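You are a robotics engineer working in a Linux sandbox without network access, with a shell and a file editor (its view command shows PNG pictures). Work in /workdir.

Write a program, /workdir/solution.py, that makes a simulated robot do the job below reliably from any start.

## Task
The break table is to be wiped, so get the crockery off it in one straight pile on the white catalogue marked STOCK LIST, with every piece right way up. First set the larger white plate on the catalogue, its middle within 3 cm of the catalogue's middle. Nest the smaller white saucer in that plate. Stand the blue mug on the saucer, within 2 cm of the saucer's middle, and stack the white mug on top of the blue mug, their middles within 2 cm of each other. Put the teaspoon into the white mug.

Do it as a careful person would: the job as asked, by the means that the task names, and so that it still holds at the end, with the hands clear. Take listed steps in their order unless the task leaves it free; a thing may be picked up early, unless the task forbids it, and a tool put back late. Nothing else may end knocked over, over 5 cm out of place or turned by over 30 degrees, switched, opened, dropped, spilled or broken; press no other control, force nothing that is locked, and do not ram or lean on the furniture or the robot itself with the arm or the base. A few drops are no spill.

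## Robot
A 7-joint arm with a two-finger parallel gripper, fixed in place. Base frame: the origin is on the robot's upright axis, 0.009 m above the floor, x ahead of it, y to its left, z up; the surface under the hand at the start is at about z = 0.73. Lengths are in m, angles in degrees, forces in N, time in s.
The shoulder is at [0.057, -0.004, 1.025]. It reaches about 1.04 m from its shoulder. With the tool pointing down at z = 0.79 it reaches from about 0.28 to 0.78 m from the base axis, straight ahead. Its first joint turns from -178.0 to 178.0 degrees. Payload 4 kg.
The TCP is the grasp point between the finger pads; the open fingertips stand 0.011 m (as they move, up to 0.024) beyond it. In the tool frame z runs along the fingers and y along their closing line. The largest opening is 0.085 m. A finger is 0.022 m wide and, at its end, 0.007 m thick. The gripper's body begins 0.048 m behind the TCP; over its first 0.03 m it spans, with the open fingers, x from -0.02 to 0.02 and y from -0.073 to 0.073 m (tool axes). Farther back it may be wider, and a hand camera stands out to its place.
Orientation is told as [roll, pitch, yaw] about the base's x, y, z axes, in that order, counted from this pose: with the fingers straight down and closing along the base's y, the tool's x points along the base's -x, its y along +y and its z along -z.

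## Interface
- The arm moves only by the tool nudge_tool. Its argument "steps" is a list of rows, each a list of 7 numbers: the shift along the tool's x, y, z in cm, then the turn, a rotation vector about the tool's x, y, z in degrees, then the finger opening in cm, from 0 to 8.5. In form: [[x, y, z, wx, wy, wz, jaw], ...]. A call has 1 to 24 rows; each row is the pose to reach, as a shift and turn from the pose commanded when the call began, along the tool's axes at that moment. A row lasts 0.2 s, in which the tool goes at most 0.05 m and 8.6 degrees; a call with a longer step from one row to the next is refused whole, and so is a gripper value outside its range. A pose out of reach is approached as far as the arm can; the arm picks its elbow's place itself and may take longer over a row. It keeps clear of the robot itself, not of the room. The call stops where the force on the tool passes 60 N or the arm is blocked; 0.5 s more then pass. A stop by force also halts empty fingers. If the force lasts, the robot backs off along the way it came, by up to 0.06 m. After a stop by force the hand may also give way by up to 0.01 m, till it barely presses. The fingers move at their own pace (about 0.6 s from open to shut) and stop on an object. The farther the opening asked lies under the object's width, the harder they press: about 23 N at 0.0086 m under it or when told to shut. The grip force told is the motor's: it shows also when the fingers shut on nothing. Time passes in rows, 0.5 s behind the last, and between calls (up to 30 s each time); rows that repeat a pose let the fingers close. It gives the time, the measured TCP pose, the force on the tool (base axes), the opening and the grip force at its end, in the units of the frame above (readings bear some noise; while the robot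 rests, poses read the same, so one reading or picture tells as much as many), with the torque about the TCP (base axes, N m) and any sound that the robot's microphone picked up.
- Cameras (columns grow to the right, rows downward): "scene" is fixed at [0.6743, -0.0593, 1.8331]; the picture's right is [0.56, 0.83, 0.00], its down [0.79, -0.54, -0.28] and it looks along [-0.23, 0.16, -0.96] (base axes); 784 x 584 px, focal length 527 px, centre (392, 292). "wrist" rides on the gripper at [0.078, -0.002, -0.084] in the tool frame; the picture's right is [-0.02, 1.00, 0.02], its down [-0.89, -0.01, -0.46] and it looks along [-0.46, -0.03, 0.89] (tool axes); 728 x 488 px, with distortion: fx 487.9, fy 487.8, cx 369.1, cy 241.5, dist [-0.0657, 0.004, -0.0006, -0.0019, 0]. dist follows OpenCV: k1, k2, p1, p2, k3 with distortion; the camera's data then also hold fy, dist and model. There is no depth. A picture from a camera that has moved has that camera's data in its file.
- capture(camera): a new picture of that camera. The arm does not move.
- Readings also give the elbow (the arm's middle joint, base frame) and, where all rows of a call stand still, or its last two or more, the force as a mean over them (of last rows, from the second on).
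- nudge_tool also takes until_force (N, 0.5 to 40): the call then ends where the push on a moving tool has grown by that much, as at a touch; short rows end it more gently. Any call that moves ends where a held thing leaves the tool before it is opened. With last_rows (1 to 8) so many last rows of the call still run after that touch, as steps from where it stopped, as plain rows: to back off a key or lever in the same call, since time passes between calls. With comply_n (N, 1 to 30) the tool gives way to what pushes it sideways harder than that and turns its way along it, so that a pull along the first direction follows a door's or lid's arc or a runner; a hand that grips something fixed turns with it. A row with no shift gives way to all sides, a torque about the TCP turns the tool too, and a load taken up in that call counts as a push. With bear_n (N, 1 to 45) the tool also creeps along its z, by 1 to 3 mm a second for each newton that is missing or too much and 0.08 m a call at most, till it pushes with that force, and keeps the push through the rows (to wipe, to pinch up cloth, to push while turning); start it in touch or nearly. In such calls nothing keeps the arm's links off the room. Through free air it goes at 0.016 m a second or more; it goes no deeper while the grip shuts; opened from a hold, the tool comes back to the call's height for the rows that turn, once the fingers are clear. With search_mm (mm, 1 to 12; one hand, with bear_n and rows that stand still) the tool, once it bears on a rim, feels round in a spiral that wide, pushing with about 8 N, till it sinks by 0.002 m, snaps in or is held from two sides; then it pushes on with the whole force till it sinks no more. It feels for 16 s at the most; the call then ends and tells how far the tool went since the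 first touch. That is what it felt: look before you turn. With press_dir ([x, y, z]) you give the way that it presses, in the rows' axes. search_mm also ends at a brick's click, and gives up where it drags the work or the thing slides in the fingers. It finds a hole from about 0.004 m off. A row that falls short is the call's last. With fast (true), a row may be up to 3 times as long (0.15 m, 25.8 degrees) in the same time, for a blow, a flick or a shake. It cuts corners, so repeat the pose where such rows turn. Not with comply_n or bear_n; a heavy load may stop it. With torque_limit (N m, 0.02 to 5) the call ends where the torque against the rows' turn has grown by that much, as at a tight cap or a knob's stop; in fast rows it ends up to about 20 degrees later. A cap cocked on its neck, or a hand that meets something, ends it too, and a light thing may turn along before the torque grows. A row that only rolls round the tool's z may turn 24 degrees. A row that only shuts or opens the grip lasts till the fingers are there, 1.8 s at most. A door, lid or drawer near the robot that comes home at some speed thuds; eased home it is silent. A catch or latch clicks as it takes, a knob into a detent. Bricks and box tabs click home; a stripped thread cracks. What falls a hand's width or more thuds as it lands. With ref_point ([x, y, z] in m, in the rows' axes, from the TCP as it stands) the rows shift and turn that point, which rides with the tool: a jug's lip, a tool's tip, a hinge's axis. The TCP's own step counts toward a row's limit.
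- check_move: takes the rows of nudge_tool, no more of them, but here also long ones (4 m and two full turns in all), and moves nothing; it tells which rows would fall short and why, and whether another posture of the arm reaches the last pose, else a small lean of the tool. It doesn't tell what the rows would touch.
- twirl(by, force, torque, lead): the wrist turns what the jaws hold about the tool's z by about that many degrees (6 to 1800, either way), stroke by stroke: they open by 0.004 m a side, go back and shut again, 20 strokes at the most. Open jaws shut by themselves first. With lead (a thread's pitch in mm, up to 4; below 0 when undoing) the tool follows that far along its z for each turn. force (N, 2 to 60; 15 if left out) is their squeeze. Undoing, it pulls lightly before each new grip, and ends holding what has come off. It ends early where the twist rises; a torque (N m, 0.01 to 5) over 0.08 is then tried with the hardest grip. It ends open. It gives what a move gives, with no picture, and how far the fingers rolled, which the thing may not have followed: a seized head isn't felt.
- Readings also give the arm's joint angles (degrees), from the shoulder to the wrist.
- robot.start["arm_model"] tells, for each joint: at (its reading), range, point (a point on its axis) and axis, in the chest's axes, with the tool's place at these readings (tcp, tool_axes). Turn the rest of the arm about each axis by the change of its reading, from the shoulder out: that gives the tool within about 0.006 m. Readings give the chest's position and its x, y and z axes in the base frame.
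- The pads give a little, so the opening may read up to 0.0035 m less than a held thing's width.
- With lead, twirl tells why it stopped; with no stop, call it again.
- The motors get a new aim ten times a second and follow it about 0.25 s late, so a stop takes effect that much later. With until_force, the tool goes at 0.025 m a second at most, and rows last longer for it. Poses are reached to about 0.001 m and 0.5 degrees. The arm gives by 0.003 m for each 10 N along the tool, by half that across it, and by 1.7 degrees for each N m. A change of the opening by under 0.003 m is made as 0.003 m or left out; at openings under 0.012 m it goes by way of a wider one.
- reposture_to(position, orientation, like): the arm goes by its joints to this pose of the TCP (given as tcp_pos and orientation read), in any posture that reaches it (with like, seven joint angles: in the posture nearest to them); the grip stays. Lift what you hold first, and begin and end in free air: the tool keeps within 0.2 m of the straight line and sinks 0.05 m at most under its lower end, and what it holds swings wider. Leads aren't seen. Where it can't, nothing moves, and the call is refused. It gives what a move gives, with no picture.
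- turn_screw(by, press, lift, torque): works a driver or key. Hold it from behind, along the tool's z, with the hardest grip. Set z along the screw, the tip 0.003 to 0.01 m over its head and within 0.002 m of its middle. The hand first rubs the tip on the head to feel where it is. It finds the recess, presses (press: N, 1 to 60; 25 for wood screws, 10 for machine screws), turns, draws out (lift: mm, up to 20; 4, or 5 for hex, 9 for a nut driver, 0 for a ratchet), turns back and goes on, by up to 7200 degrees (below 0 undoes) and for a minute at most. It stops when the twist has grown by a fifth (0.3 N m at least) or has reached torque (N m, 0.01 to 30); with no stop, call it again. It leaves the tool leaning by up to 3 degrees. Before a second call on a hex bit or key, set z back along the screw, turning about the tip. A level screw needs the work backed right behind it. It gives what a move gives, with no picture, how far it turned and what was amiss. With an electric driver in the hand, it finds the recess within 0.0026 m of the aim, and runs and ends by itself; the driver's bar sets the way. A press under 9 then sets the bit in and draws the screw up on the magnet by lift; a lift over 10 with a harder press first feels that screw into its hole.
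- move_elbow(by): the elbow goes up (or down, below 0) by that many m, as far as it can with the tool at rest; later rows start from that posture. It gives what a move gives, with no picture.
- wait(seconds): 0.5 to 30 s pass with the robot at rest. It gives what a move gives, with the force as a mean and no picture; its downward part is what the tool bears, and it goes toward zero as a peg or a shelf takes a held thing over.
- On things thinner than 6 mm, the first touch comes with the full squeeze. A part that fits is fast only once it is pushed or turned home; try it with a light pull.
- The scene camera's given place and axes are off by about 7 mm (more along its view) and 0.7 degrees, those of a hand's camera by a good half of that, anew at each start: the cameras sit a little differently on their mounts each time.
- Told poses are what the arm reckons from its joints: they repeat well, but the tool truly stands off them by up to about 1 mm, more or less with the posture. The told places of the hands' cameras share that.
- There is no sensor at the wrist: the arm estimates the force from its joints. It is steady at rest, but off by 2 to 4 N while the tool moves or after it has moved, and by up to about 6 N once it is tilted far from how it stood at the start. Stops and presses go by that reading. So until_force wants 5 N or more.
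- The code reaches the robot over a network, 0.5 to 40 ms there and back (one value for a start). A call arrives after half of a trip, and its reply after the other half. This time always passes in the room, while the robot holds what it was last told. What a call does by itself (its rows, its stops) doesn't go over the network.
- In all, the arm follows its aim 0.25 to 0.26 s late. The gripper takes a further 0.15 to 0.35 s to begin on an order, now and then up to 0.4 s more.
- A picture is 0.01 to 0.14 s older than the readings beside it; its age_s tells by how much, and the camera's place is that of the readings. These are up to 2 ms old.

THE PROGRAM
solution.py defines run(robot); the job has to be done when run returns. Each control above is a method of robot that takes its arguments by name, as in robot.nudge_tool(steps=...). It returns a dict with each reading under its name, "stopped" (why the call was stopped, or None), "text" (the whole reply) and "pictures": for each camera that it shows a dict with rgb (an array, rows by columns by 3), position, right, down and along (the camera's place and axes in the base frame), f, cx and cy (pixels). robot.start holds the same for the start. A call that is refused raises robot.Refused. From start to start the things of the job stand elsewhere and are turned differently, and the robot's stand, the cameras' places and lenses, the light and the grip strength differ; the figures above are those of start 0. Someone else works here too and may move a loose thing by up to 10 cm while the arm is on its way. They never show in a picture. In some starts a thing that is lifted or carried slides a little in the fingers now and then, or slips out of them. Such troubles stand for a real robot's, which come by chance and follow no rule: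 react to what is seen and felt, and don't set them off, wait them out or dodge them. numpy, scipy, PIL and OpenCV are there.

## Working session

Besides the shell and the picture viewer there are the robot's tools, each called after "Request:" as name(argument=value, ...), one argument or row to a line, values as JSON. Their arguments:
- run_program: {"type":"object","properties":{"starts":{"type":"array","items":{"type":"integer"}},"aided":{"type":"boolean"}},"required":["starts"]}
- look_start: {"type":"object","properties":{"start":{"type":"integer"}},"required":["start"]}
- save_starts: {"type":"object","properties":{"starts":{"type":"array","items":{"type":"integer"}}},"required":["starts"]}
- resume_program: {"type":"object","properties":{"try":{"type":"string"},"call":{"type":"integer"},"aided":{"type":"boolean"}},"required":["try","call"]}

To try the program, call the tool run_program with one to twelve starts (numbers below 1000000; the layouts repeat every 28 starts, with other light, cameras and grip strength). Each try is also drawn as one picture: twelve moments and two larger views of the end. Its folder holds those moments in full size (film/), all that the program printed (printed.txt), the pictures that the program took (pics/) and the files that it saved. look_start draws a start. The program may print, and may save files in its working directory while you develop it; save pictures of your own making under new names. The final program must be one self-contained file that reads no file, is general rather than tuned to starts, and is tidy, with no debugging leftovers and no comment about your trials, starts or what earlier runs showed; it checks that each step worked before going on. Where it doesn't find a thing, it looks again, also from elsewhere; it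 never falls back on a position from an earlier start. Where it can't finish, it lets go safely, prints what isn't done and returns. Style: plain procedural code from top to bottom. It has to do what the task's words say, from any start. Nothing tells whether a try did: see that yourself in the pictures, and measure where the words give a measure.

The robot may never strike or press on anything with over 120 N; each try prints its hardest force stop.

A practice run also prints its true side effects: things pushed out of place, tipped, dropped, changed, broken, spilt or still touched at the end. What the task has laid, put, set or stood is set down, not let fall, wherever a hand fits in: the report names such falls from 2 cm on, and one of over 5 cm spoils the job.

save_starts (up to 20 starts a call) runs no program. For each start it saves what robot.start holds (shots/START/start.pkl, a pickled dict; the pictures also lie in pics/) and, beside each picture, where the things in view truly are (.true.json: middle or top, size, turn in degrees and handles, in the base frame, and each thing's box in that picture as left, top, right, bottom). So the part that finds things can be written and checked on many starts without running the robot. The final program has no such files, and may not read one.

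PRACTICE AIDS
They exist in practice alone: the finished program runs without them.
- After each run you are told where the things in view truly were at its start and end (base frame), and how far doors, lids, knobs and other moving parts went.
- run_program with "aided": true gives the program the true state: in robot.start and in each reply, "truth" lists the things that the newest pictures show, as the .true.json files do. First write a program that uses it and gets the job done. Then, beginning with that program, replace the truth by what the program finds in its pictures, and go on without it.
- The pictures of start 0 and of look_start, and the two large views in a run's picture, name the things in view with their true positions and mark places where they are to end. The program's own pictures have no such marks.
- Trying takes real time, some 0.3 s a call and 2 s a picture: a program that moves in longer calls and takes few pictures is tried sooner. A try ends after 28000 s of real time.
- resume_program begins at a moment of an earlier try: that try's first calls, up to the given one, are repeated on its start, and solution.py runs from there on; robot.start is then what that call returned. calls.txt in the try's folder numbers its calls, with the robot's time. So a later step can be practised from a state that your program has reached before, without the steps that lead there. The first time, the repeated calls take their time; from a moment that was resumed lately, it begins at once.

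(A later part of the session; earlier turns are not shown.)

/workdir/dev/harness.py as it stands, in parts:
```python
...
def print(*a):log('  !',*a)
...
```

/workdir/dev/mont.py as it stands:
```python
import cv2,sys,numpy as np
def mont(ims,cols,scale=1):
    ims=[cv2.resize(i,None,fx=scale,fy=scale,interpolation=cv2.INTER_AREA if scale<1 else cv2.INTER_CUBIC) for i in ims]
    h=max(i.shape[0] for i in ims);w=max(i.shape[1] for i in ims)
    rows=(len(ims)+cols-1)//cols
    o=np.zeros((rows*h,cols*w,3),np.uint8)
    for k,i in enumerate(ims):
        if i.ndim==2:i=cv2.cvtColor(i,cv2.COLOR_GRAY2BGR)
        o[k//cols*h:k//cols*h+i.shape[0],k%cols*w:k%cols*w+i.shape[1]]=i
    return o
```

Request:
run_program(
  starts=[112,113,114,115,116,117,118,119,120,121,122,123],
  aided=false,
)

```text
start 112: the program ran to its end; ended at 575 s after 205 calls; force stops 0; side effects: none; picture: runs/036_start112/film.png
truly, at the start (base frame, m): side plate middle [0.626, -0.138, 0.835], turned -92.0 degrees; stock catalogue middle [0.677, 0.28, 0.785], turned -84.0 degrees; saucer middle [0.463, 0.549, 0.833], turned -92.0 degrees; mug middle [0.462, 0.531, 0.777], turned -92.0 degrees; mug middle [0.625, -0.156, 0.777], turned -92.0 degrees; teaspoon middle [0.476, -0.03, 0.737], turned 147.0 degrees
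truly, at the end (base frame, m): side plate middle [0.685, 0.282, 0.802], turned -33.0 degrees; stock catalogue middle [0.677, 0.28, 0.786], turned -84.0 degrees; saucer middle [0.685, 0.282, 0.808], turned -144.0 degrees; mug middle [0.674, 0.268, 0.852], turned -128.0 degrees; mug middle [0.689, 0.264, 0.943], turned -78.0 degrees; teaspoon middle [0.708, 0.278, 0.965], turned 172.0 degrees
Setback with the white mug: the fingers met something on their way to the white mug
Setback with the white mug: the fingers met something on their way to the white mug
Done.

start 113: the program ran to its end; ended at 417 s after 156 calls; force stops 0; side effects: none; picture: runs/036_start113/film.png
truly, at the start (base frame, m): side plate middle [0.668, -0.077, 0.845], turned -84.0 degrees; stock catalogue middle [0.661, 0.345, 0.795], turned -76.0 degrees; saucer middle [0.411, 0.581, 0.843], turned -84.0 degrees; mug middle [0.412, 0.563, 0.787], turned -84.0 degrees; mug middle [0.67, -0.094, 0.787], turned -84.0 degrees; teaspoon middle [0.52, 0.119, 0.747], turned -151.0 degrees
truly, at the end (base frame, m): side plate middle [0.665, 0.345, 0.812], turned -34.0 degrees; stock catalogue middle [0.661, 0.345, 0.796], turned -76.0 degrees; saucer middle [0.666, 0.347, 0.818], turned -128.0 degrees; mug middle [0.664, 0.327, 0.862], turned -105.0 degrees; mug middle [0.681, 0.331, 0.953], turned -47.0 degrees; teaspoon middle [0.689, 0.356, 0.975], turned -152.0 degrees
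Done.

start 114: the program ran to its end; ended at 437 s after 162 calls; force stops 0; side effects: none; picture: runs/036_start114/film.png
truly, at the start (base frame, m): side plate middle [0.726, -0.456, 0.86], turned -89.0 degrees; stock catalogue middle [0.758, -0.026, 0.809], turned -81.0 degrees; saucer middle [0.525, 0.237, 0.859], turned -89.0 degrees; mug middle [0.525, 0.218, 0.802], turned -89.0 degrees; teaspoon middle [0.522, -0.277, 0.76], turned 40.0 degrees
truly, at the end (base frame, m): side plate middle [0.761, -0.03, 0.827], turned -86.0 degrees; stock catalogue middle [0.758, -0.027, 0.81], turned -81.0 degrees; saucer middle [0.763, -0.032, 0.833], turned -101.0 degrees; mug middle [0.757, -0.048, 0.878], turned -108.0 degrees; mug middle [0.775, -0.046, 0.969], turned -51.0 degrees; teaspoon middle [0.784, -0.047, 0.993], turned 145.0 degrees
Done.

start 115: the program ran to its end; ended at 538 s after 192 calls; force stops 0; side effects: none; picture: runs/036_start115/film.png
truly, at the start (base frame, m): side plate middle [0.675, -0.174, 0.83], turned -85.0 degrees; stock catalogue middle [0.673, 0.237, 0.781], turned -77.0 degrees; saucer middle [0.432, 0.47, 0.828], turned -85.0 degrees; mug middle [0.433, 0.452, 0.774], turned -85.0 degrees; mug middle [0.677, -0.192, 0.774], turned -85.0 degrees; teaspoon middle [0.455, -0.087, 0.734], turned -76.0 degrees; marker box middle [0.66, 0.216, 0.752], turned -77.0 degrees
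truly, at the end (base frame, m): side plate middle [0.68, 0.238, 0.797], turned -41.0 degrees; stock catalogue middle [0.673, 0.237, 0.782], turned -77.0 degrees; saucer middle [0.678, 0.239, 0.803], turned -126.0 degrees; mug middle [0.67, 0.223, 0.846], turned -115.0 degrees; mug middle [0.691, 0.228, 0.935], turned -42.0 degrees; teaspoon middle [0.691, 0.255, 0.956], turned -130.0 degrees
Done.

start 116: the program ran to its end; ended at 456 s after 177 calls; force stops 0; side effects: none; picture: runs/036_start116/film.png
truly, at the start (base frame, m): side plate middle [0.637, -0.061, 0.868], turned -86.0 degrees; stock catalogue middle [0.643, 0.372, 0.816], turned -78.0 degrees; saucer middle [0.393, 0.622, 0.866], turned -86.0 degrees; mug middle [0.395, 0.604, 0.809], turned -86.0 degrees; mug middle [0.638, -0.079, 0.809], turned -86.0 degrees; teaspoon middle [0.536, 0.144, 0.767], turned -158.0 degrees
truly, at the end (base frame, m): side plate middle [0.648, 0.376, 0.834], turned -35.0 degrees; stock catalogue middle [0.643, 0.372, 0.818], turned -78.0 degrees; saucer middle [0.651, 0.378, 0.84], turned -130.0 degrees; mug middle [0.644, 0.362, 0.885], turned -112.0 degrees; mug middle [0.665, 0.367, 0.979], turned -44.0 degrees; teaspoon middle [0.67, 0.391, 1.002], turned -146.0 degrees
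Setback with the blue mug: the blue mug slipped out of the fingers
Setback with the blue mug: the blue mug is no longer where it was
Done.

start 117: the program ran to its end; ended at 534 s after 188 calls; force stops 0; side effects: none; picture: runs/036_start117/film.png
truly, at the start (base frame, m): side plate middle [0.644, -0.26, 0.836], turned -96.0 degrees; stock catalogue middle [0.722, 0.154, 0.786], turned -88.0 degrees; saucer middle [0.525, 0.436, 0.835], turned -96.0 degrees; mug middle [0.523, 0.418, 0.779], turned -96.0 degrees; mug middle [0.642, -0.278, 0.779], turned -96.0 degrees; teaspoon middle [0.568, -0.057, 0.738], turned -16.0 degrees; marker box middle [0.705, 0.136, 0.756], turned -88.0 degrees
truly, at the end (base frame, m): side plate middle [0.724, 0.154, 0.803], turned -46.0 degrees; stock catalogue middle [0.722, 0.154, 0.787], turned -88.0 degrees; saucer middle [0.726, 0.157, 0.81], turned -133.0 degrees; mug middle [0.718, 0.141, 0.853], turned -119.0 degrees; mug middle [0.739, 0.144, 0.944], turned -49.0 degrees; teaspoon middle [0.748, 0.162, 0.966], turned -169.0 degrees
Setback with the white mug: the white mug is no longer where it was
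Done.

start 118: the program ran to its end; ended at 410 s after 155 calls; force stops 0; side effects: none; picture: runs/036_start118/film.png
truly, at the start (base frame, m): side plate middle [0.688, -0.095, 0.865], turned -83.0 degrees; stock catalogue middle [0.674, 0.334, 0.813], turned -75.0 degrees; saucer middle [0.415, 0.57, 0.863], turned -83.0 degrees; mug middle [0.417, 0.552, 0.806], turned -83.0 degrees; teaspoon middle [0.527, 0.121, 0.765], turned 150.0 degrees
truly, at the end (base frame, m): side plate middle [0.68, 0.334, 0.831], turned -34.0 degrees; stock catalogue middle [0.674, 0.334, 0.815], turned -75.0 degrees; saucer middle [0.681, 0.335, 0.837], turned -128.0 degrees; mug middle [0.676, 0.315, 0.882], turned -108.0 degrees; mug middle [0.694, 0.319, 0.974], turned -49.0 degrees; teaspoon middle [0.705, 0.333, 0.997], turned 175.0 degrees
Done.

start 119: the program ran to its end; ended at 516 s after 191 calls; force stops 0; side effects: none; picture: runs/036_start119/film.png
truly, at the start (base frame, m): side plate middle [0.679, -0.355, 0.818], turned -91.0 degrees; stock catalogue middle [0.719, 0.052, 0.769], turned -83.0 degrees; saucer middle [0.505, 0.307, 0.816], turned -91.0 degrees; mug middle [0.504, 0.29, 0.762], turned -91.0 degrees; mug middle [0.679, -0.372, 0.762], turned -91.0 degrees; teaspoon middle [0.557, -0.234, 0.723], turned -104.0 degrees
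truly, at the end (base frame, m): side plate middle [0.72, 0.054, 0.785], turned -60.0 degrees; stock catalogue middle [0.719, 0.052, 0.77], turned -83.0 degrees; saucer middle [0.724, 0.051, 0.791], turned -111.0 degrees; mug middle [0.725, 0.034, 0.834], turned -87.0 degrees; mug middle [0.734, 0.036, 0.922], turned -58.0 degrees; teaspoon middle [0.741, 0.061, 0.943], turned -146.0 degrees
Setback with the blue mug: the blue mug is no longer where it was
Done.

start 120: the program ran to its end; ended at 437 s after 161 calls; force stops 0; side effects: none; picture: runs/036_start120/film.png
truly, at the start (base frame, m): side plate middle [0.704, 0.009, 0.828], turned -83.0 degrees; stock catalogue middle [0.69, 0.418, 0.779], turned -75.0 degrees; saucer middle [0.443, 0.643, 0.827], turned -83.0 degrees; mug middle [0.445, 0.626, 0.772], turned -83.0 degrees; mug middle [0.706, -0.009, 0.772], turned -83.0 degrees; teaspoon middle [0.597, 0.22, 0.733], turned -9.0 degrees
truly, at the end (base frame, m): side plate middle [0.692, 0.42, 0.796], turned -19.0 degrees; stock catalogue middle [0.69, 0.418, 0.781], turned -75.0 degrees; saucer middle [0.691, 0.419, 0.802], turned -110.0 degrees; mug middle [0.683, 0.404, 0.845], turned -118.0 degrees; mug middle [0.704, 0.408, 0.933], turned -43.0 degrees; teaspoon middle [0.703, 0.441, 0.956], turned -120.0 degrees
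Done.

start 121: the program ran to its end; ended at 470 s after 174 calls; force stops 0; side effects: none; picture: runs/036_start121/film.png
truly, at the start (base frame, m): side plate middle [0.732, -0.359, 0.835], turned -85.0 degrees; stock catalogue middle [0.734, 0.056, 0.786], turned -77.0 degrees; saucer middle [0.493, 0.293, 0.833], turned -86.0 degrees; mug middle [0.494, 0.275, 0.779], turned -85.0 degrees; teaspoon middle [0.549, -0.013, 0.739], turned 139.0 degrees
truly, at the end (base frame, m): side plate middle [0.742, 0.056, 0.803], turned -40.0 degrees; stock catalogue middle [0.733, 0.056, 0.787], turned -77.0 degrees; saucer middle [0.743, 0.06, 0.809], turned -131.0 degrees; mug middle [0.742, 0.045, 0.852], turned -100.0 degrees; mug middle [0.759, 0.051, 0.941], turned -42.0 degrees; teaspoon middle [0.766, 0.054, 0.963], turned 157.0 degrees
Done.

start 122: the program ran to its end; ended at 421 s after 161 calls; force stops 0; side effects: none; picture: runs/036_start122/film.png
truly, at the start (base frame, m): side plate middle [0.678, -0.089, 0.835], turned -92.0 degrees; stock catalogue middle [0.73, 0.329, 0.784], turned -84.0 degrees; saucer middle [0.516, 0.598, 0.833], turned -92.0 degrees; mug middle [0.515, 0.581, 0.777], turned -92.0 degrees; mug middle [0.677, -0.107, 0.777], turned -92.0 degrees; teaspoon middle [0.47, -0.075, 0.737], turned 92.0 degrees
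truly, at the end (base frame, m): side plate middle [0.738, 0.33, 0.802], turned -47.0 degrees; stock catalogue middle [0.73, 0.329, 0.786], turned -84.0 degrees; saucer middle [0.738, 0.331, 0.808], turned -125.0 degrees; mug middle [0.726, 0.319, 0.851], turned -126.0 degrees; mug middle [0.748, 0.319, 0.942], turned -52.0 degrees; teaspoon middle [0.759, 0.331, 0.965], turned 172.0 degrees
Done.

start 123: the program ran to its end; ended at 473 s after 182 calls; force stops 0; side effects: none; picture: runs/036_start123/film.png
truly, at the start (base frame, m): side plate middle [0.707, -0.073, 0.824], turned -86.0 degrees; stock catalogue middle [0.71, 0.34, 0.774], turned -78.0 degrees; saucer middle [0.471, 0.577, 0.822], turned -85.0 degrees; mug middle [0.472, 0.56, 0.767], turned -86.0 degrees; mug middle [0.709, -0.091, 0.767], turned -86.0 degrees; teaspoon middle [0.704, 0.084, 0.728], turned -90.0 degrees; marker box middle [0.697, 0.319, 0.745], turned -78.0 degrees
truly, at the end (base frame, m): side plate middle [0.718, 0.341, 0.791], turned -38.0 degrees; stock catalogue middle [0.71, 0.34, 0.776], turned -78.0 degrees; saucer middle [0.72, 0.343, 0.797], turned -118.0 degrees; mug middle [0.715, 0.326, 0.84], turned -107.0 degrees; mug middle [0.732, 0.33, 0.93], turned -51.0 degrees; teaspoon middle [0.733, 0.361, 0.951], turned -123.0 degrees
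Done.
```

```bash
cd /workdir; cat > dev/judge.py <<'E'
import sys,re,numpy as np
for line in sys.stdin:
    if not line.strip(): continue
    tag=line.split()[0]
    v=[float(x) for x in re.findall(r'-?\d+\.?\d*',line)][1:]
    P,C,S,B,W,T=np.array(v).reshape(6,4)
    ax=lambda m: m[:2]-0.018*np.array([np.cos(np.radians(m[3])),np.sin(np.radians(m[3]))])
    d=lambda a,b: 1000*np.linalg.norm(a[:2]-b[:2])
    print(tag,'plate %.0f saucer %.0f | axis: blue %.1f white %.1f | told middle: blue %.1f white %.1f | dz %s spoon %.0f'%(d(P,C),d(S,P),d(ax(B),S),d(ax(W),ax(B)),d(B,S),d(W,B),np.round(1000*np.diff([C[2],P[2],S[2],B[2],W[2],T[2]])),d(T,ax(W))))
E
python dev/judge.py <<'E'
112 0.685 0.282 0.802 -33 0.677 0.28 0.786 -84 0.685 0.282 0.808 -144 0.674 0.268 0.852 -128 0.689 0.264 0.943 -78 0.708 0.278 0.965 172
113 0.665 0.345 0.812 -34 0.661 0.345 0.796 -76 0.666 0.347 0.818 -128 0.664 0.327 0.862 -105 0.681 0.331 0.953 -47 0.689 0.356 0.975 -152
114 0.761 -0.03 0.827 -86 0.758 -0.027 0.81 -81 0.763 -0.032 0.833 -101 0.757 -0.048 0.878 -108 0.775 -0.046 0.969 -51 0.784 -0.047 0.993 145
115 0.68 0.238 0.797 -41 0.673 0.237 0.782 -77 0.678 0.239 0.803 -126 0.67 0.223 0.846 -115 0.691 0.228 0.935 -42 0.691 0.255 0.956 -130
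116 0.648 0.376 0.834 -35 0.643 0.372 0.818 -78 0.651 0.378 0.84 -130 0.644 0.362 0.885 -112 0.665 0.367 0.979 -44 0.67 0.391 1.002 -146
117 0.724 0.154 0.803 -46 0.722 0.154 0.787 -88 0.726 0.157 0.81 -133 0.718 0.141 0.853 -119 0.739 0.144 0.944 -49 0.748 0.162 0.966 -169
118 0.68 0.334 0.831 -34 0.674 0.334 0.815 -75 0.681 0.335 0.837 -128 0.676 0.315 0.882 -108 0.694 0.319 0.974 -49 0.705 0.333 0.997 175
119 0.72 0.054 0.785 -60 0.719 0.052 0.77 -83 0.724 0.051 0.791 -111 0.725 0.034 0.834 -87 0.734 0.036 0.922 -58 0.741 0.061 0.943 -146
120 0.692 0.42 0.796 -19 0.69 0.418 0.781 -75 0.691 0.419 0.802 -110 0.683 0.404 0.845 -118 0.704 0.408 0.933 -43 0.703 0.441 0.956 -120
121 0.742 0.056 0.803 -40 0.733 0.056 0.787 -77 0.743 0.06 0.809 -131 0.742 0.045 0.852 -100 0.759 0.051 0.941 -42 0.766 0.054 0.963 157
122 0.738 0.33 0.802 -47 0.73 0.329 0.786 -84 0.738 0.331 0.808 -125 0.726 0.319 0.851 -126 0.748 0.319 0.942 -52 0.759 0.331 0.965 172
123 0.718 0.341 0.791 -38 0.71 0.34 0.776 -78 0.72 0.343 0.797 -118 0.715 0.326 0.84 -107 0.732 0.33 0.93 -51 0.733 0.361 0.951 -123
E
cat dev/harness.py; cat dev/ed.py
```

```text
112 plate 8 saucer 0 | axis: blue 0.2 white 0.6 | told middle: blue 17.8 white 15.5 | dz [16.  6. 44. 91. 22.] spoon 23
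113 plate 4 saucer 2 | axis: blue 3.7 white 0.2 | told middle: blue 20.1 white 17.5 | dz [16.  6. 44. 91. 22.] spoon 23
114 plate 4 saucer 3 | axis: blue 1.2 white 1.6 | told middle: blue 17.1 white 18.1 | dz [17.  6. 45. 91. 24.] spoon 25
115 plate 7 saucer 2 | axis: blue 0.5 white 0.7 | told middle: blue 17.9 white 21.6 | dz [15.  6. 43. 89. 21.] spoon 20
116 plate 6 saucer 4 | axis: blue 0.7 white 1.5 | told middle: blue 17.5 white 21.6 | dz [16.  6. 45. 94. 23.] spoon 21
117 plate 2 saucer 4 | axis: blue 0.8 white 1.0 | told middle: blue 17.9 white 21.2 | dz [16.  7. 43. 91. 22.] spoon 21
118 plate 6 saucer 1 | axis: blue 2.9 white 0.8 | told middle: blue 20.6 white 18.4 | dz [16.  6. 45. 92. 23.] spoon 23
119 plate 2 saucer 5 | axis: blue 1.0 white 0.8 | told middle: blue 17.0 white 9.2 | dz [15.  6. 43. 88. 21.] spoon 19
120 plate 3 saucer 1 | axis: blue 1.0 white 0.7 | told middle: blue 17.0 white 21.4 | dz [15.  6. 43. 88. 23.] spoon 24
121 plate 9 saucer 4 | axis: blue 3.5 white 0.6 | told middle: blue 15.0 white 18.0 | dz [16.  6. 43. 89. 22.] spoon 22
122 plate 8 saucer 1 | axis: blue 2.9 white 0.5 | told middle: blue 17.0 white 22.0 | dz [16.  6. 43. 91. 23.] spoon 22
123 plate 8 saucer 3 | axis: blue 0.3 white 0.9 | told middle: blue 17.7 white 17.5 | dz [15.  6. 43. 90. 21.] spoon 21


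# ======== development harness
import pickle, time, traceback
np.set_printoptions(precision=2, suppress=True, linewidth=200)
CPU_CAP=800;PICS=[];LAST={};LOG=[]
def log(*a):LOG.append('%6.1f '%arm['reading']['time_s']+' '.join(str(x) for x in a))
_print=print
def print(*a):log('  !',*a)
def track(r):
    if 'truth' not in r:return
    p,A=tool_pose()
    for t in r['truth']:
        c=np.array(t['centre']);n=t['name']
        if n=='marker pen':continue
        if n=='mug':
            d=lambda k:min(np.linalg.norm(LAST[k][0]-c),np.linalg.norm(LAST[k][1]-A.T@(c-p))+.005)
            ks=sorted([k for k in LAST if k.startswith('mug')],key=d)
            n=ks[0] if ks and (len(ks)==2 or d(ks[0])<.15) else f'mug{len(ks)}'
        h=A.T@(c-p)
        if n in LAST and np.linalg.norm(LAST[n][0]-c)>.0035 and np.linalg.norm(LAST[n][1]-h)>.0035:
            log('  ~',world.get('stage'),n,'world',((c-LAST[n][0])*1e3).round(),'hand',((h-LAST[n][1])*1e3).round(),'yaw',LAST[n][2]['yaw'],t['yaw'],'tilt',LAST[n][2]['tilt'],t['tilt'])
        LAST[n]=(c,h,t)
def true_of(th):
    L=[v[2] for k,v in LAST.items() if th['name'].split()[-1] in k]
    if not L:return ''
    t=min(L,key=lambda t:np.linalg.norm(np.array(t['centre'])+UP*t['size'][2]/2-th['centre']));c=np.array(t['centre'])
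    if th['name'] in CROCKERY:
        m=th['centre']-th['axes'][:,2]*t['size'][2]/2
        if is_mug(th['name']):m=m+(heading(t['yaw']) if t['tilt']<20 else th['axes'][:,0])*t['size'][0]*.1545
    else:m=th['centre'];c[2]=t['foot_top_z'][int(th['name']=='catalogue')]
    return f"err {((m-c)*1e3).round(1)} tilt {tilt_of(th):.1f}/{t['tilt']} yaw {wrap(azimuth(th['axes'][:,0])-t['yaw']):.0f}"
def desc(th):return 'None' if not th else f"{th['name']} {th['centre'].round(3).tolist()} {true_of(th)} sup {th.get('support')} su {th.get('surprise',0):.1f} size {size_of(th) if 'radius' in th else th['size']:.3f}"
def wrapf(name,after=None):
    f=globals()[name]
    def g(*a,**k):
        old=world.get('stage')
        if name in STAGES:world['stage']=name
        t=time.process_time()
        try:r=f(*a,**k)
        finally:world['stage']=old
        if after:after(r,*a,**k)
        if time.process_time()-t>6 and name not in STAGES:log('slow',name,round(time.process_time()-t))
        return r
    globals()[name]=g
STAGES=['locate','take_piece','carry','set_down','put_spoon','let_go','survey']
def a_send(r,poses,*a,**k):
    R=arm['reading'];track(R)
    if world.get('stage') not in('locate','survey') or r:log('    send',world.get('stage'),R['tcp_pos'],'F',R['contact_force'],'o',R['opening'],R['gripper_force'],(r or '')[:70],R.get('sound',''))
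class Enough(Exception):pass
def a_view(v,cam):
    if time.process_time()>CPU_CAP:raise Enough('cpu cap')
    PICS.append(dict(tag=world.get('stage'),t=arm['reading']['time_s'],cam={k:v[k] for k in v if k in('position','right','down','along','f','fy','cx','cy','dist')},jpg=cv2.imencode('.jpg',v['rgb'],[1,96])[1],pose=tool_pose(),truth=[x[2] for x in LAST.values()],opening=arm['reading']['opening'],q=joints_now(),mounts=(arm['mounts'],arm['mount spread']),table=world['table'],sizes=dict(world['sizes'])));v['n']=len(PICS)-1
for n in STAGES:wrapf(n)
wrapf('send',a_send);wrapf('reposture',lambda r,*a:(track(arm['reading']),log('    reposture',np.degrees(joints_now()).round(),arm['reading']['stopped'])))
wrapf('take_view',a_view)
wrapf('measure',lambda r,v,s,*a:log('measure',v['n'],desc(r) if r else 'FAILED '+desc(s)))
wrapf('inspect',lambda r,n,p,*a,**k:r or log('inspect FAILED',n,p,len(PICS)-1))
wrapf('scout',lambda r,v,n,*a:log('spot',n,[desc(x) for x in r[:1]],len(r)))
wrapf('fit_held',lambda r,v,e:log('held',v[0]['n'],desc(r) if r else 'FAILED','| expected',true_of(e)))
wrapf('floor_sparkle',lambda r,v,m:log('sparkle',v['n'],round(r,3)))
wrapf('table_height',lambda r,v:log('table',round(r,4),[x[2]['foot_top_z'][0] for k,x in LAST.items() if 'spoon' in k]))
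wrapf('best_route',lambda r,R,P,*a:len(R[0])>1 and log('route',len(R),round(P[r[0]],2),np.degrees(r[1]).round()))
_pr=plan_righting
def plan_righting(m,t):
    pickle.dump((dict(m,views=0),t,dict(world,things={k:dict(v,views=0) for k,v in world['things'].items()}),{k:v for k,v in arm.items() if k not in('robot','reading')},{k:v for k,v in arm['reading'].items() if k!='pictures'}),open(f'right{len(PICS)}.pkl','wb'));r=_pr(m,t);log('  ! R','up' if r[0][6][1][2,2]>-.6 else 'lay');return r
wrapf('plan_carry');wrapf('sightings')
wrapf('survey',lambda r:log('clutter',len(world['clutter']),*[np.round(f(world['clutter'],0),2) for f in(np.min,np.max) if len(world['clutter'])]))
def verdict(robot):
    if not LAST:return
    tl=[x[2]['tilt'] for k,x in LAST.items() if 'mug' in k]
    robot.wait(seconds=20);track(robot.capture(camera='scene'));track(robot.capture(camera='wrist'))
    g=lambda n:[x[2] for k,x in LAST.items() if n in k]
    M=sorted(g('mug'),key=lambda t:t['centre'][2]);L=g('stock')+g('plate')+g('saucer')+M+g('spoon')
    C=[np.array(t['centre'])-(heading(t['yaw'])*t['size'][0]*.1545 if t['name']=='mug' else 0) for t in L]
    d=np.array([level_gap(a,b) for a,b in zip(C,C[1:])])*1e3;z=np.diff([c[2] for c in C])*1e3;T=[t['tilt'] for t in L]
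    ok=(d<[30,20,20,20,40]).all() and (abs(z-[16,6,44,92,24])<[6,4,6,9,15]).all() and max(T[:5])<9
    log('  ! VERDICT','ok' if ok else 'BAD',d.round().astype(int).tolist(),z.round().astype(int).tolist(),T,'cpu',round(time.process_time()))
_run=run
def run(robot):
    learn_arm(robot);track(robot.start)
    try:(experiment if 'experiment' in globals() else _run)(robot)
    except Enough as e:log('  ! ENOUGH',e)
    except Exception:log('  ! CRASH',traceback.format_exc())
    finally:
        try:verdict(robot)
        except Exception as e:log('  ! no verdict',repr(e))
        pickle.dump(PICS,open('p.pkl','wb'));open('log.txt','w').write('\n'.join(LOG)+'\n')
        _print('|'.join(' '.join(l.replace('Setback with the','').replace('!','').split()[1:])[:100] for l in LOG if '  !' in l and not('slipped' in l and 'DROPS' in globals()))[-420:])
def sub(f,a,b):
    s=open(f).read();assert s.count(a)==1,(f,a[:60],s.count(a));open(f,'w').write(s.replace(a,b))
def cut(f,a,b,new):
    s=open(f).read();i=s.index(a);j=s.index(b,i) if b else len(s);open(f,'w').write(s[:i]+new+s[j:])
M='src/10_motion.py';VI='src/20_vision.py';S='src/25_shapes.py';F='src/30_find.py';J='src/40_job.py';H='dev/harness.py'
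```

View /workdir/runs/036_start112/film.png

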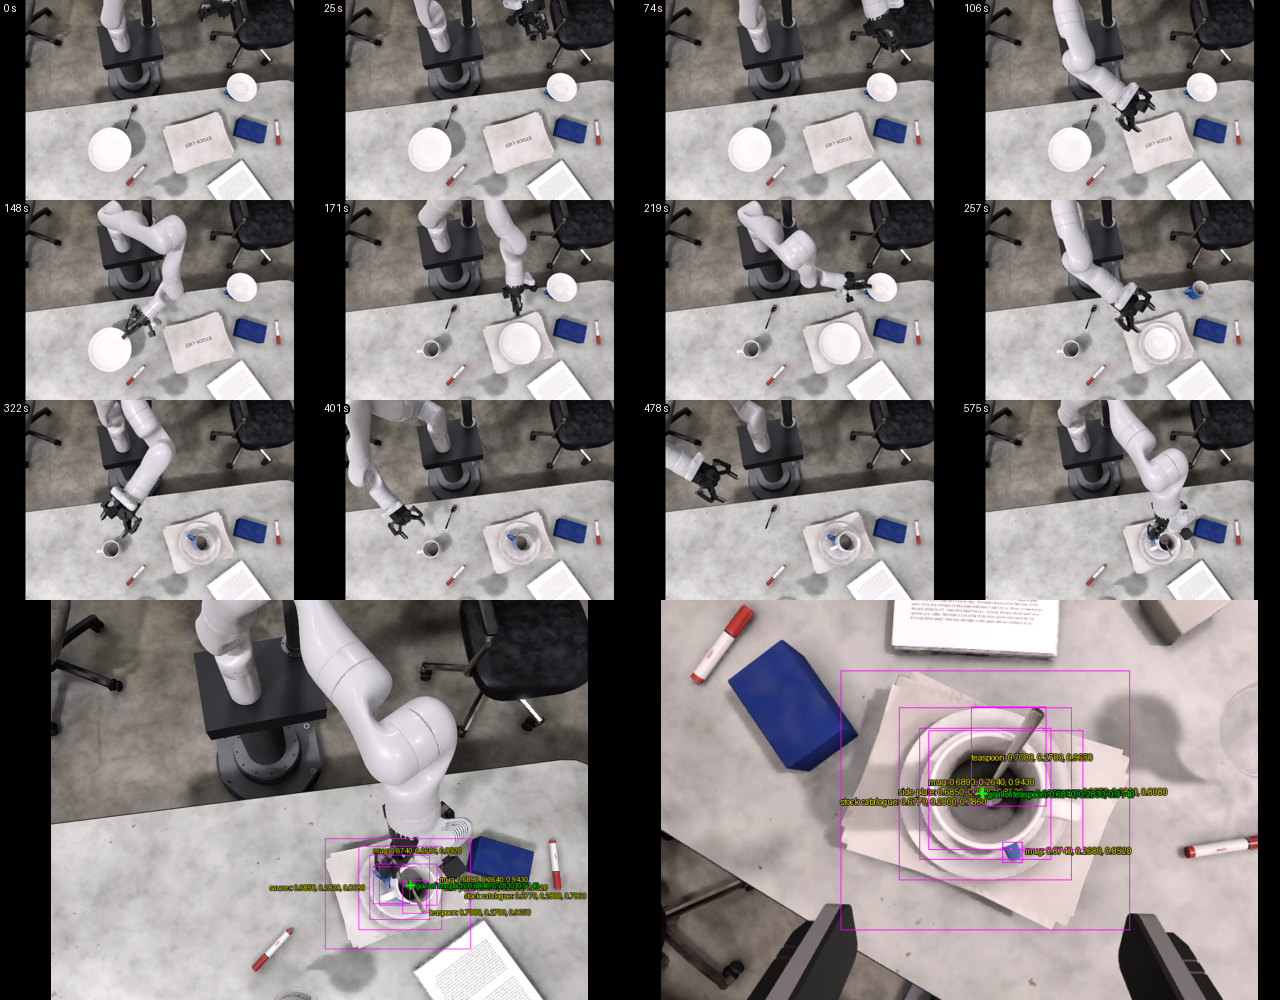

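```bash
cd /workdir && python - <<'E'
from PIL import Image
a=Image.open('start0/pics/000_scene.png'); print(a.size)
a.resize((a.width*2,a.height*2),Image.LANCZOS).save('pics/m.png')
E
grep -n "" runs/036_start112/calls.txt | sed -n 112,160p | cut -c1-220
```

```text
(784, 584)
112:112 303.5 s nudge_tool
113:113 305.5 s nudge_tool
114:114 305.5 s capture
115:115 308.4 s nudge_tool
116:116 308.5 s capture
117:117 311.9 s nudge_tool
118:118 311.9 s capture
119:119 314.4 s nudge_tool
120:120 321.8 s reposture_to
121:121 324.3 s nudge_tool
122:122 324.3 s capture
123:123 329.3 s nudge_tool
124:124 336.5 s reposture_to
125:125 338.6 s nudge_tool
126:126 340.3 s nudge_tool
127:127 340.3 s capture
128:128 343.1 s nudge_tool
129:129 345.8 s nudge_tool
130:130 347.6 s nudge_tool
131:131 347.6 s capture
132:132 350.4 s nudge_tool
133:133 358.2 s reposture_to
134:134 360.5 s nudge_tool
135:135 360.5 s capture
136:136 364.9 s nudge_tool
137:137 373.6 s reposture_to
138:138 375.7 s nudge_tool
139:139 377.4 s nudge_tool
140:140 377.4 s capture
141:141 380.2 s nudge_tool
142:142 382.9 s nudge_tool
143:143 385.2 s nudge_tool
144:144 385.2 s capture
145:145 388.0 s nudge_tool
146:146 398.4 s reposture_to
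147:147 400.8 s nudge_tool
148:148 400.8 s capture
149:149 405.3 s nudge_tool
150:150 413.1 s reposture_to
151:151 415.4 s nudge_tool
152:152 417.1 s nudge_tool
153:153 417.1 s capture
154:154 420.3 s nudge_tool
155:155 422.0 s nudge_tool
156:156 425.9 s nudge_tool
157:157 430.6 s nudge_tool
158:158 430.6 s capture
159:159 433.3 s nudge_tool
160:160 433.3 s capture
```

View /workdir/pics/m.png

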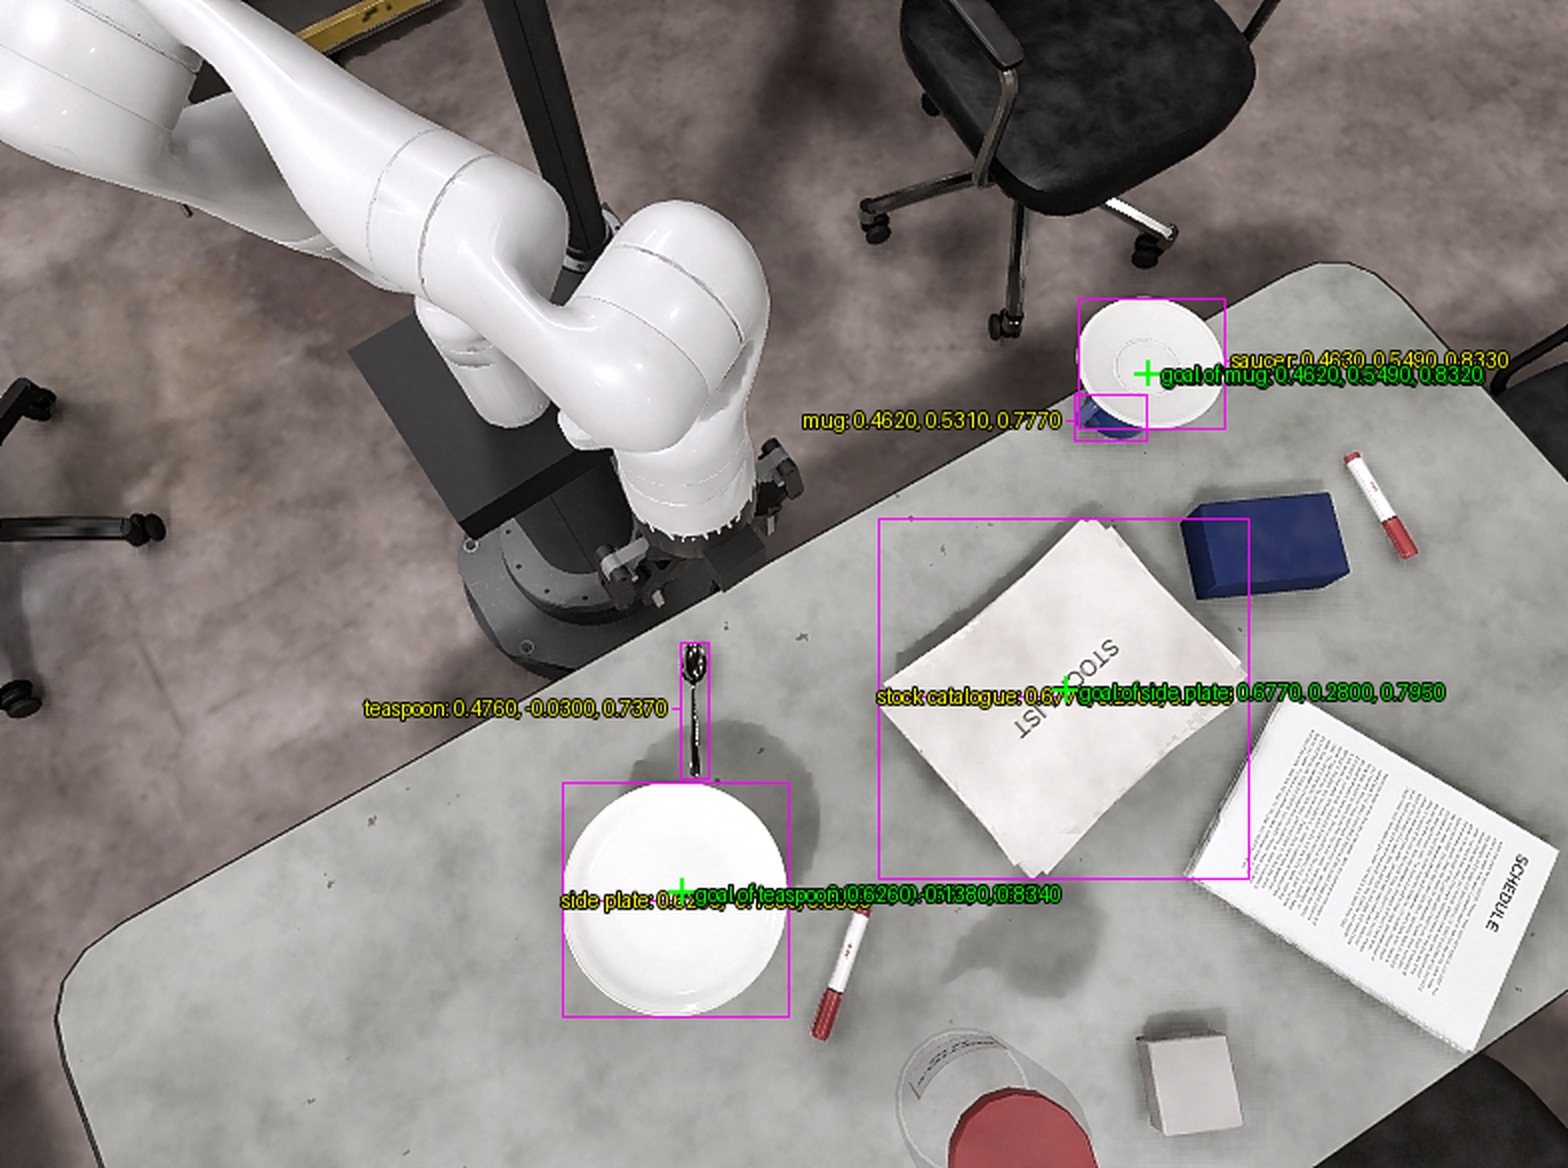

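```bash
cd /workdir && ls runs/036_start112/pics | grep png | tr '\n' ' '; grep -n capture runs/036_start112/calls.txt | awk '{print NR": "$1}' | tr '\n' ' '; cat dev/up.py; cat dev/off.py; ls dev
```

```text
000_scene.png 000_wrist.png 005_scene.png 006_wrist.png 008_wrist.png 010_wrist.png 013_wrist.png 015_wrist.png 017_wrist.png 018_scene.png 024_wrist.png 026_wrist.png 030_wrist.png 033_wrist.png 039_wrist.png 045_wrist.png 050_wrist.png 056_wrist.png 062_wrist.png 063_scene.png 066_wrist.png 067_scene.png 073_wrist.png 078_wrist.png 083_wrist.png 088_wrist.png 091_wrist.png 097_wrist.png 098_scene.png 107_wrist.png 112_wrist.png 117_wrist.png 119_wrist.png 122_wrist.png 128_wrist.png 130_wrist.png 137_wrist.png 139_wrist.png 141_wrist.png 146_wrist.png 152_wrist.png 156_wrist.png 161_wrist.png 166_wrist.png 171_wrist.png 176_wrist.png 182_wrist.png 188_wrist.png 190_wrist.png 197_wrist.png 199_wrist.png 201_wrist.png 206_wrist.png 211_wrist.png 227_wrist.png 229_wrist.png 234_wrist.png 238_wrist.png 1: 4:4 2: 5:5 3: 7:7 4: 9:9 5: 11:11 6: 13:13 7: 15:15 8: 16:16 9: 20:20 10: 22:22 11: 25:25 12: 27:27 13: 31:31 14: 35:35 15: 39:39 16: 44:44 17: 49:49 18: 50:50 19: 53:53 20: 54:54 21: 59:59 22: 63:63 23: 67:67 24: 71:71 25: 74:74 26: 79:79 27: 80:80 28: 88:88 29: 92:92 30: 96:96 31: 98:98 32: 101:101 33: 106:106 34: 108:108 35: 114:114 36: 116:116 37: 118:118 38: 122:122 39: 127:127 40: 131:131 41: 135:135 42: 140:140 43: 144:144 44: 148:148 45: 153:153 46: 158:158 47: 160:160 48: 166:166 49: 168:168 50: 170:170 51: 174:174 52: 178:178 53: 193:193 54: 195:195 55: 199:199 56: 203:203 # up.py cols scale run:call,call ...
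import sys,glob,cv2;sys.path.insert(0,'dev')
from mont import mont
ims=[]
for a in sys.argv[3:]:
    r,ns=a.split(':')
    for n in ns.split(','):
        im=cv2.resize(cv2.imread(glob.glob(f'runs/{r}/pics/{int(n):03d}_*.png')[0]),(728,488));cv2.putText(im,f'{r[9:]}:{n}',(5,25),0,.9,(0,255,0),2);ims.append(im)
cv2.imwrite('pics/m.png',mont(ims,int(sys.argv[1]),float(sys.argv[2])))
import sys,pickle,glob,time,json;sys.path.insert(0,'dev')
from mont import mont
for f in sorted(glob.glob('src/*.py')):exec(compile(open(f).read(),f,'exec'))
np.set_printoptions(precision=2,suppress=True,linewidth=200)
class Fake:
    def capture(s,camera):return {'pictures':{camera:s.pic}}
def begin(s):
    r=Fake();r.start=pickle.load(open(f'shots/{s}/start.pkl','rb')) if isinstance(s,int) else s;learn_arm(r);forget_measures();world["setbacks"]=0;world["false leads"]=[];return r
def V(p):
    r=arm['robot'];r.pic=dict(p['cam'],rgb=cv2.imdecode(p['jpg'],1)) if 'jpg' in p else p['cam'];P,A=p['pose']
    arm['reading']={'tcp_pos':P,'orientation':Rotation.from_matrix(A@TOOL_DOWN).as_euler('xyz',degrees=True),'opening':p['opening'],'joint angles':np.degrees(p['q'])}
    if 'mounts' in p:arm['mounts'],arm['mount spread']=p['mounts'];world.update(table=p['table'],sizes=p['sizes'])
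    v=take_view('wrist' if 'dist' in p['cam'] else 'scene');v['truth']=p.get('truth');return v
def true_rim(T,name,near=None):
    L=[t for t in T if name.split()[-1] in t['name']]
    if near is not None:L.sort(key=lambda t:np.linalg.norm(np.array(t['centre'])+UP*t['size'][2]/2-near))
    t=L[0];c=np.array(t['centre'])+UP*t['size'][2]/2
    if 'mug' in name:c=c-heading(t['yaw'])*t['size'][0]*.1545
    return c,t
def draw(v,p,col=(0,0,255)):
    im=v['rgb'][:,:,::-1].copy()
    for x,y in project(v,rim_points(p,np.arange(0,360.,6))):cv2.circle(im,(int(round(x)),int(round(y))),1,col,-1)
    return im
def U(run,n):
    """view from an unaided run (tool pose guessed from the camera)"""
    f=glob.glob(f'runs/{run}/pics/{n:03d}_*.png')[-1];c={k:np.array(v) if isinstance(v,list) else v for k,v in json.load(open(f[:-3]+'json')).items()};c['rgb']=cv2.imread(f)[:,:,::-1].copy()
    s=arm['robot'].start;arm['reading']=s;P,A=tool_pose();q=joints_now()
    if 'dist' in c:
        w=json.load(open(f'runs/{run}/pics/000_wrist.json'));ax=lambda c:Rotation.from_matrix(np.column_stack([c['right'],c['down'],c['along']])).as_matrix()
        R=ax(c)@ax(w).T;P,A=c['position']+R@(P-w['position']),R@A
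    else:q=np.radians([-150,0,0,90,0,90,0]);P,A=[x[0] for x in forward(q[None])[:2]]
    return V(dict(cam=c,pose=(P,A),opening=.085,q=q))
a.png
b.png
ed.py
ev.sh
exp1.py
exp2.py
exp3.py
exp4.py
exp5.py
final_023.py
harness.py
judge.py
lg.sh
lib0.py
m0.png
m1.png
m1.py
m2.png
m2.py
m3.png
m3.py
m4.png
mk.sh
mont.py
new_c.py
off.py
pp.py
show.py
t1.py
t10.py
t11.py
t12.py
t13.py
t14.py
t15.py
t16.py
t17.py
t18.py
t19.py
t2.py
t20.py
t21.py
t22.py
t23.py
t24.py
t3.py
t30.py
t31.py
t32.py
t33.py
t34.py
t35.py
t36.py
t37.py
t4.py
t5.py
t6.py
t7.py
t8.py
t9.py
up.py
x1.py
x2.py
x2a.py
x2b.py
x3.py
x4.py
x5.py
x6.py
```

```bash
cd /workdir && python dev/up.py 3 0.62 036_start112:141,146,152,156,161,166,171,176,182
```

```text
(no output)
```

View /workdir/pics/m.png

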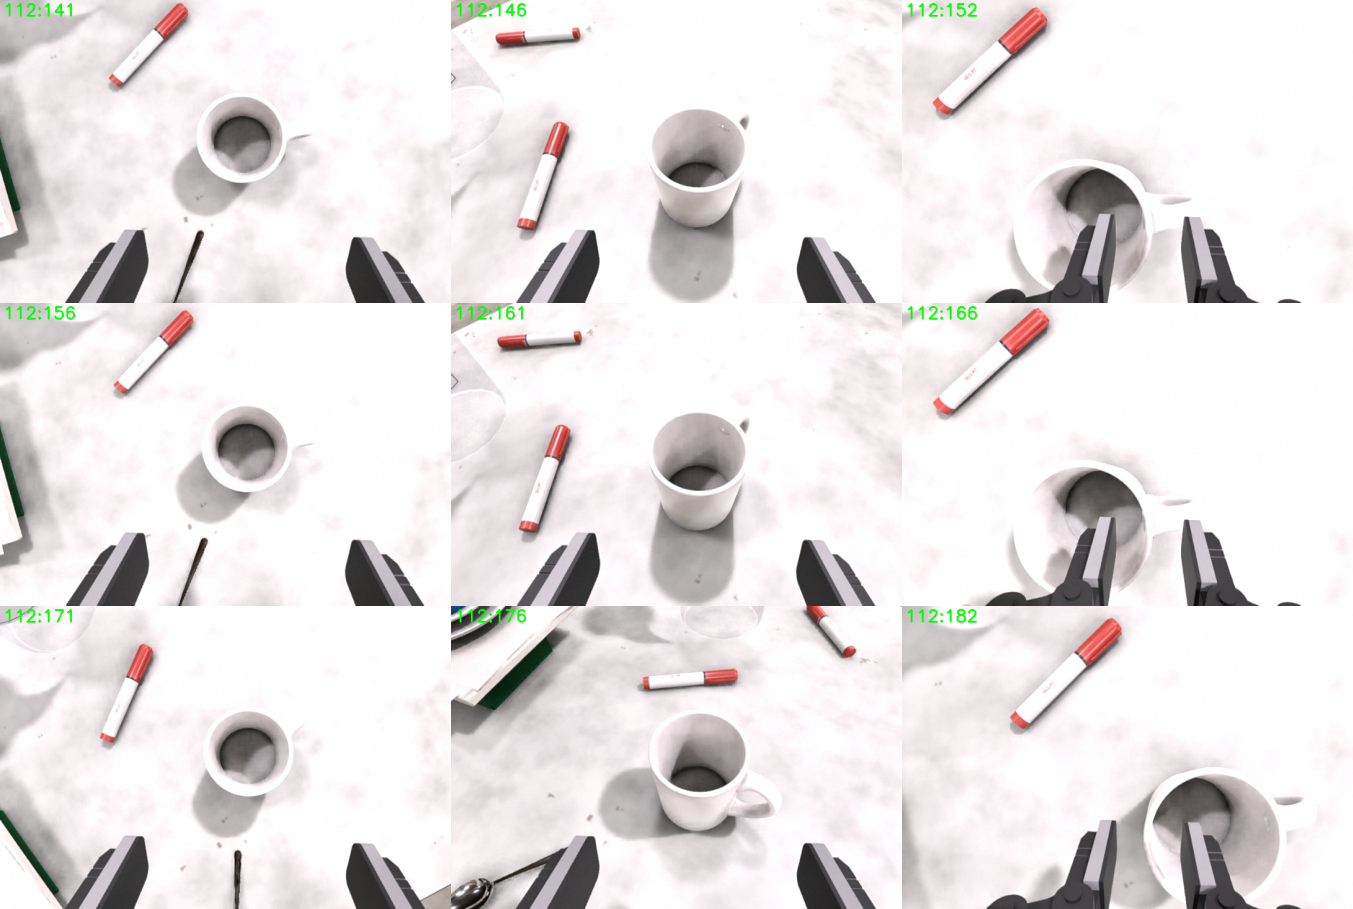

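```bash
cd /workdir && grep -h VERDICT runs/0{16,18,19,21,22,2[4-9],3[0-5]}_*/log.txt | python -c "
import sys,re
R=[]
for l in sys.stdin:
    g=re.findall(r'\[([^\]]*)\]',l)
    if ' ok ' in l:
        d,z,t=[[float(x) for x in s.split(',')] for s in g]
        R.append((d[2],d[3],d[1],z[2],t[2],t[3],t[4]))
R.sort(reverse=True)
print(len(R)); [print(r) for r in R[:14]]
"; grep -n "def plan_carry" -A28 src/40_job.py | head -5
```

```text
71
(4.0, 1.0, 3.0, 42.0, 0.0, 0.0, 5.0)
(3.0, 1.0, 9.0, 45.0, 0.0, 0.0, 4.0)
(3.0, 1.0, 5.0, 42.0, 0.0, 0.0, 3.0)
(3.0, 0.0, 10.0, 44.0, 0.0, 0.0, 2.0)
(3.0, 0.0, 6.0, 45.0, 0.0, 0.0, 0.0)
(3.0, 0.0, 2.0, 42.0, 0.0, 0.0, 3.0)
(2.0, 2.0, 4.0, 44.0, 0.0, 0.0, 3.0)
(2.0, 2.0, 1.0, 43.0, 0.0, 0.0, 2.0)
(2.0, 1.0, 4.0, 45.0, 0.0, 0.0, 2.0)
(2.0, 1.0, 4.0, 43.0, 0.0, 0.0, 3.0)
(2.0, 1.0, 4.0, 42.0, 0.0, 0.0, 2.0)
(2.0, 1.0, 3.0, 44.0, 0.0, 0.0, 2.0)
(2.0, 1.0, 2.0, 44.0, 0.0, 0.0, 3.0)
(2.0, 1.0, 2.0, 44.0, 0.0, 0.0, 2.0)
63:def plan_carry(piece, target):
64-    """The grip, the route and its first posture for standing a piece upright with its foot on a target."""
65-    name, blocks = piece["name"], obstacles(piece["name"])
66-    upright = turn(np.cross(piece["axes"][:, 2], UP), tilt_of(piece))
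67-    lowest = min(foot_of(piece)[2], piece["centre"][2] - piece["radius"] * np.sin(np.radians(tilt_of(piece))))
```

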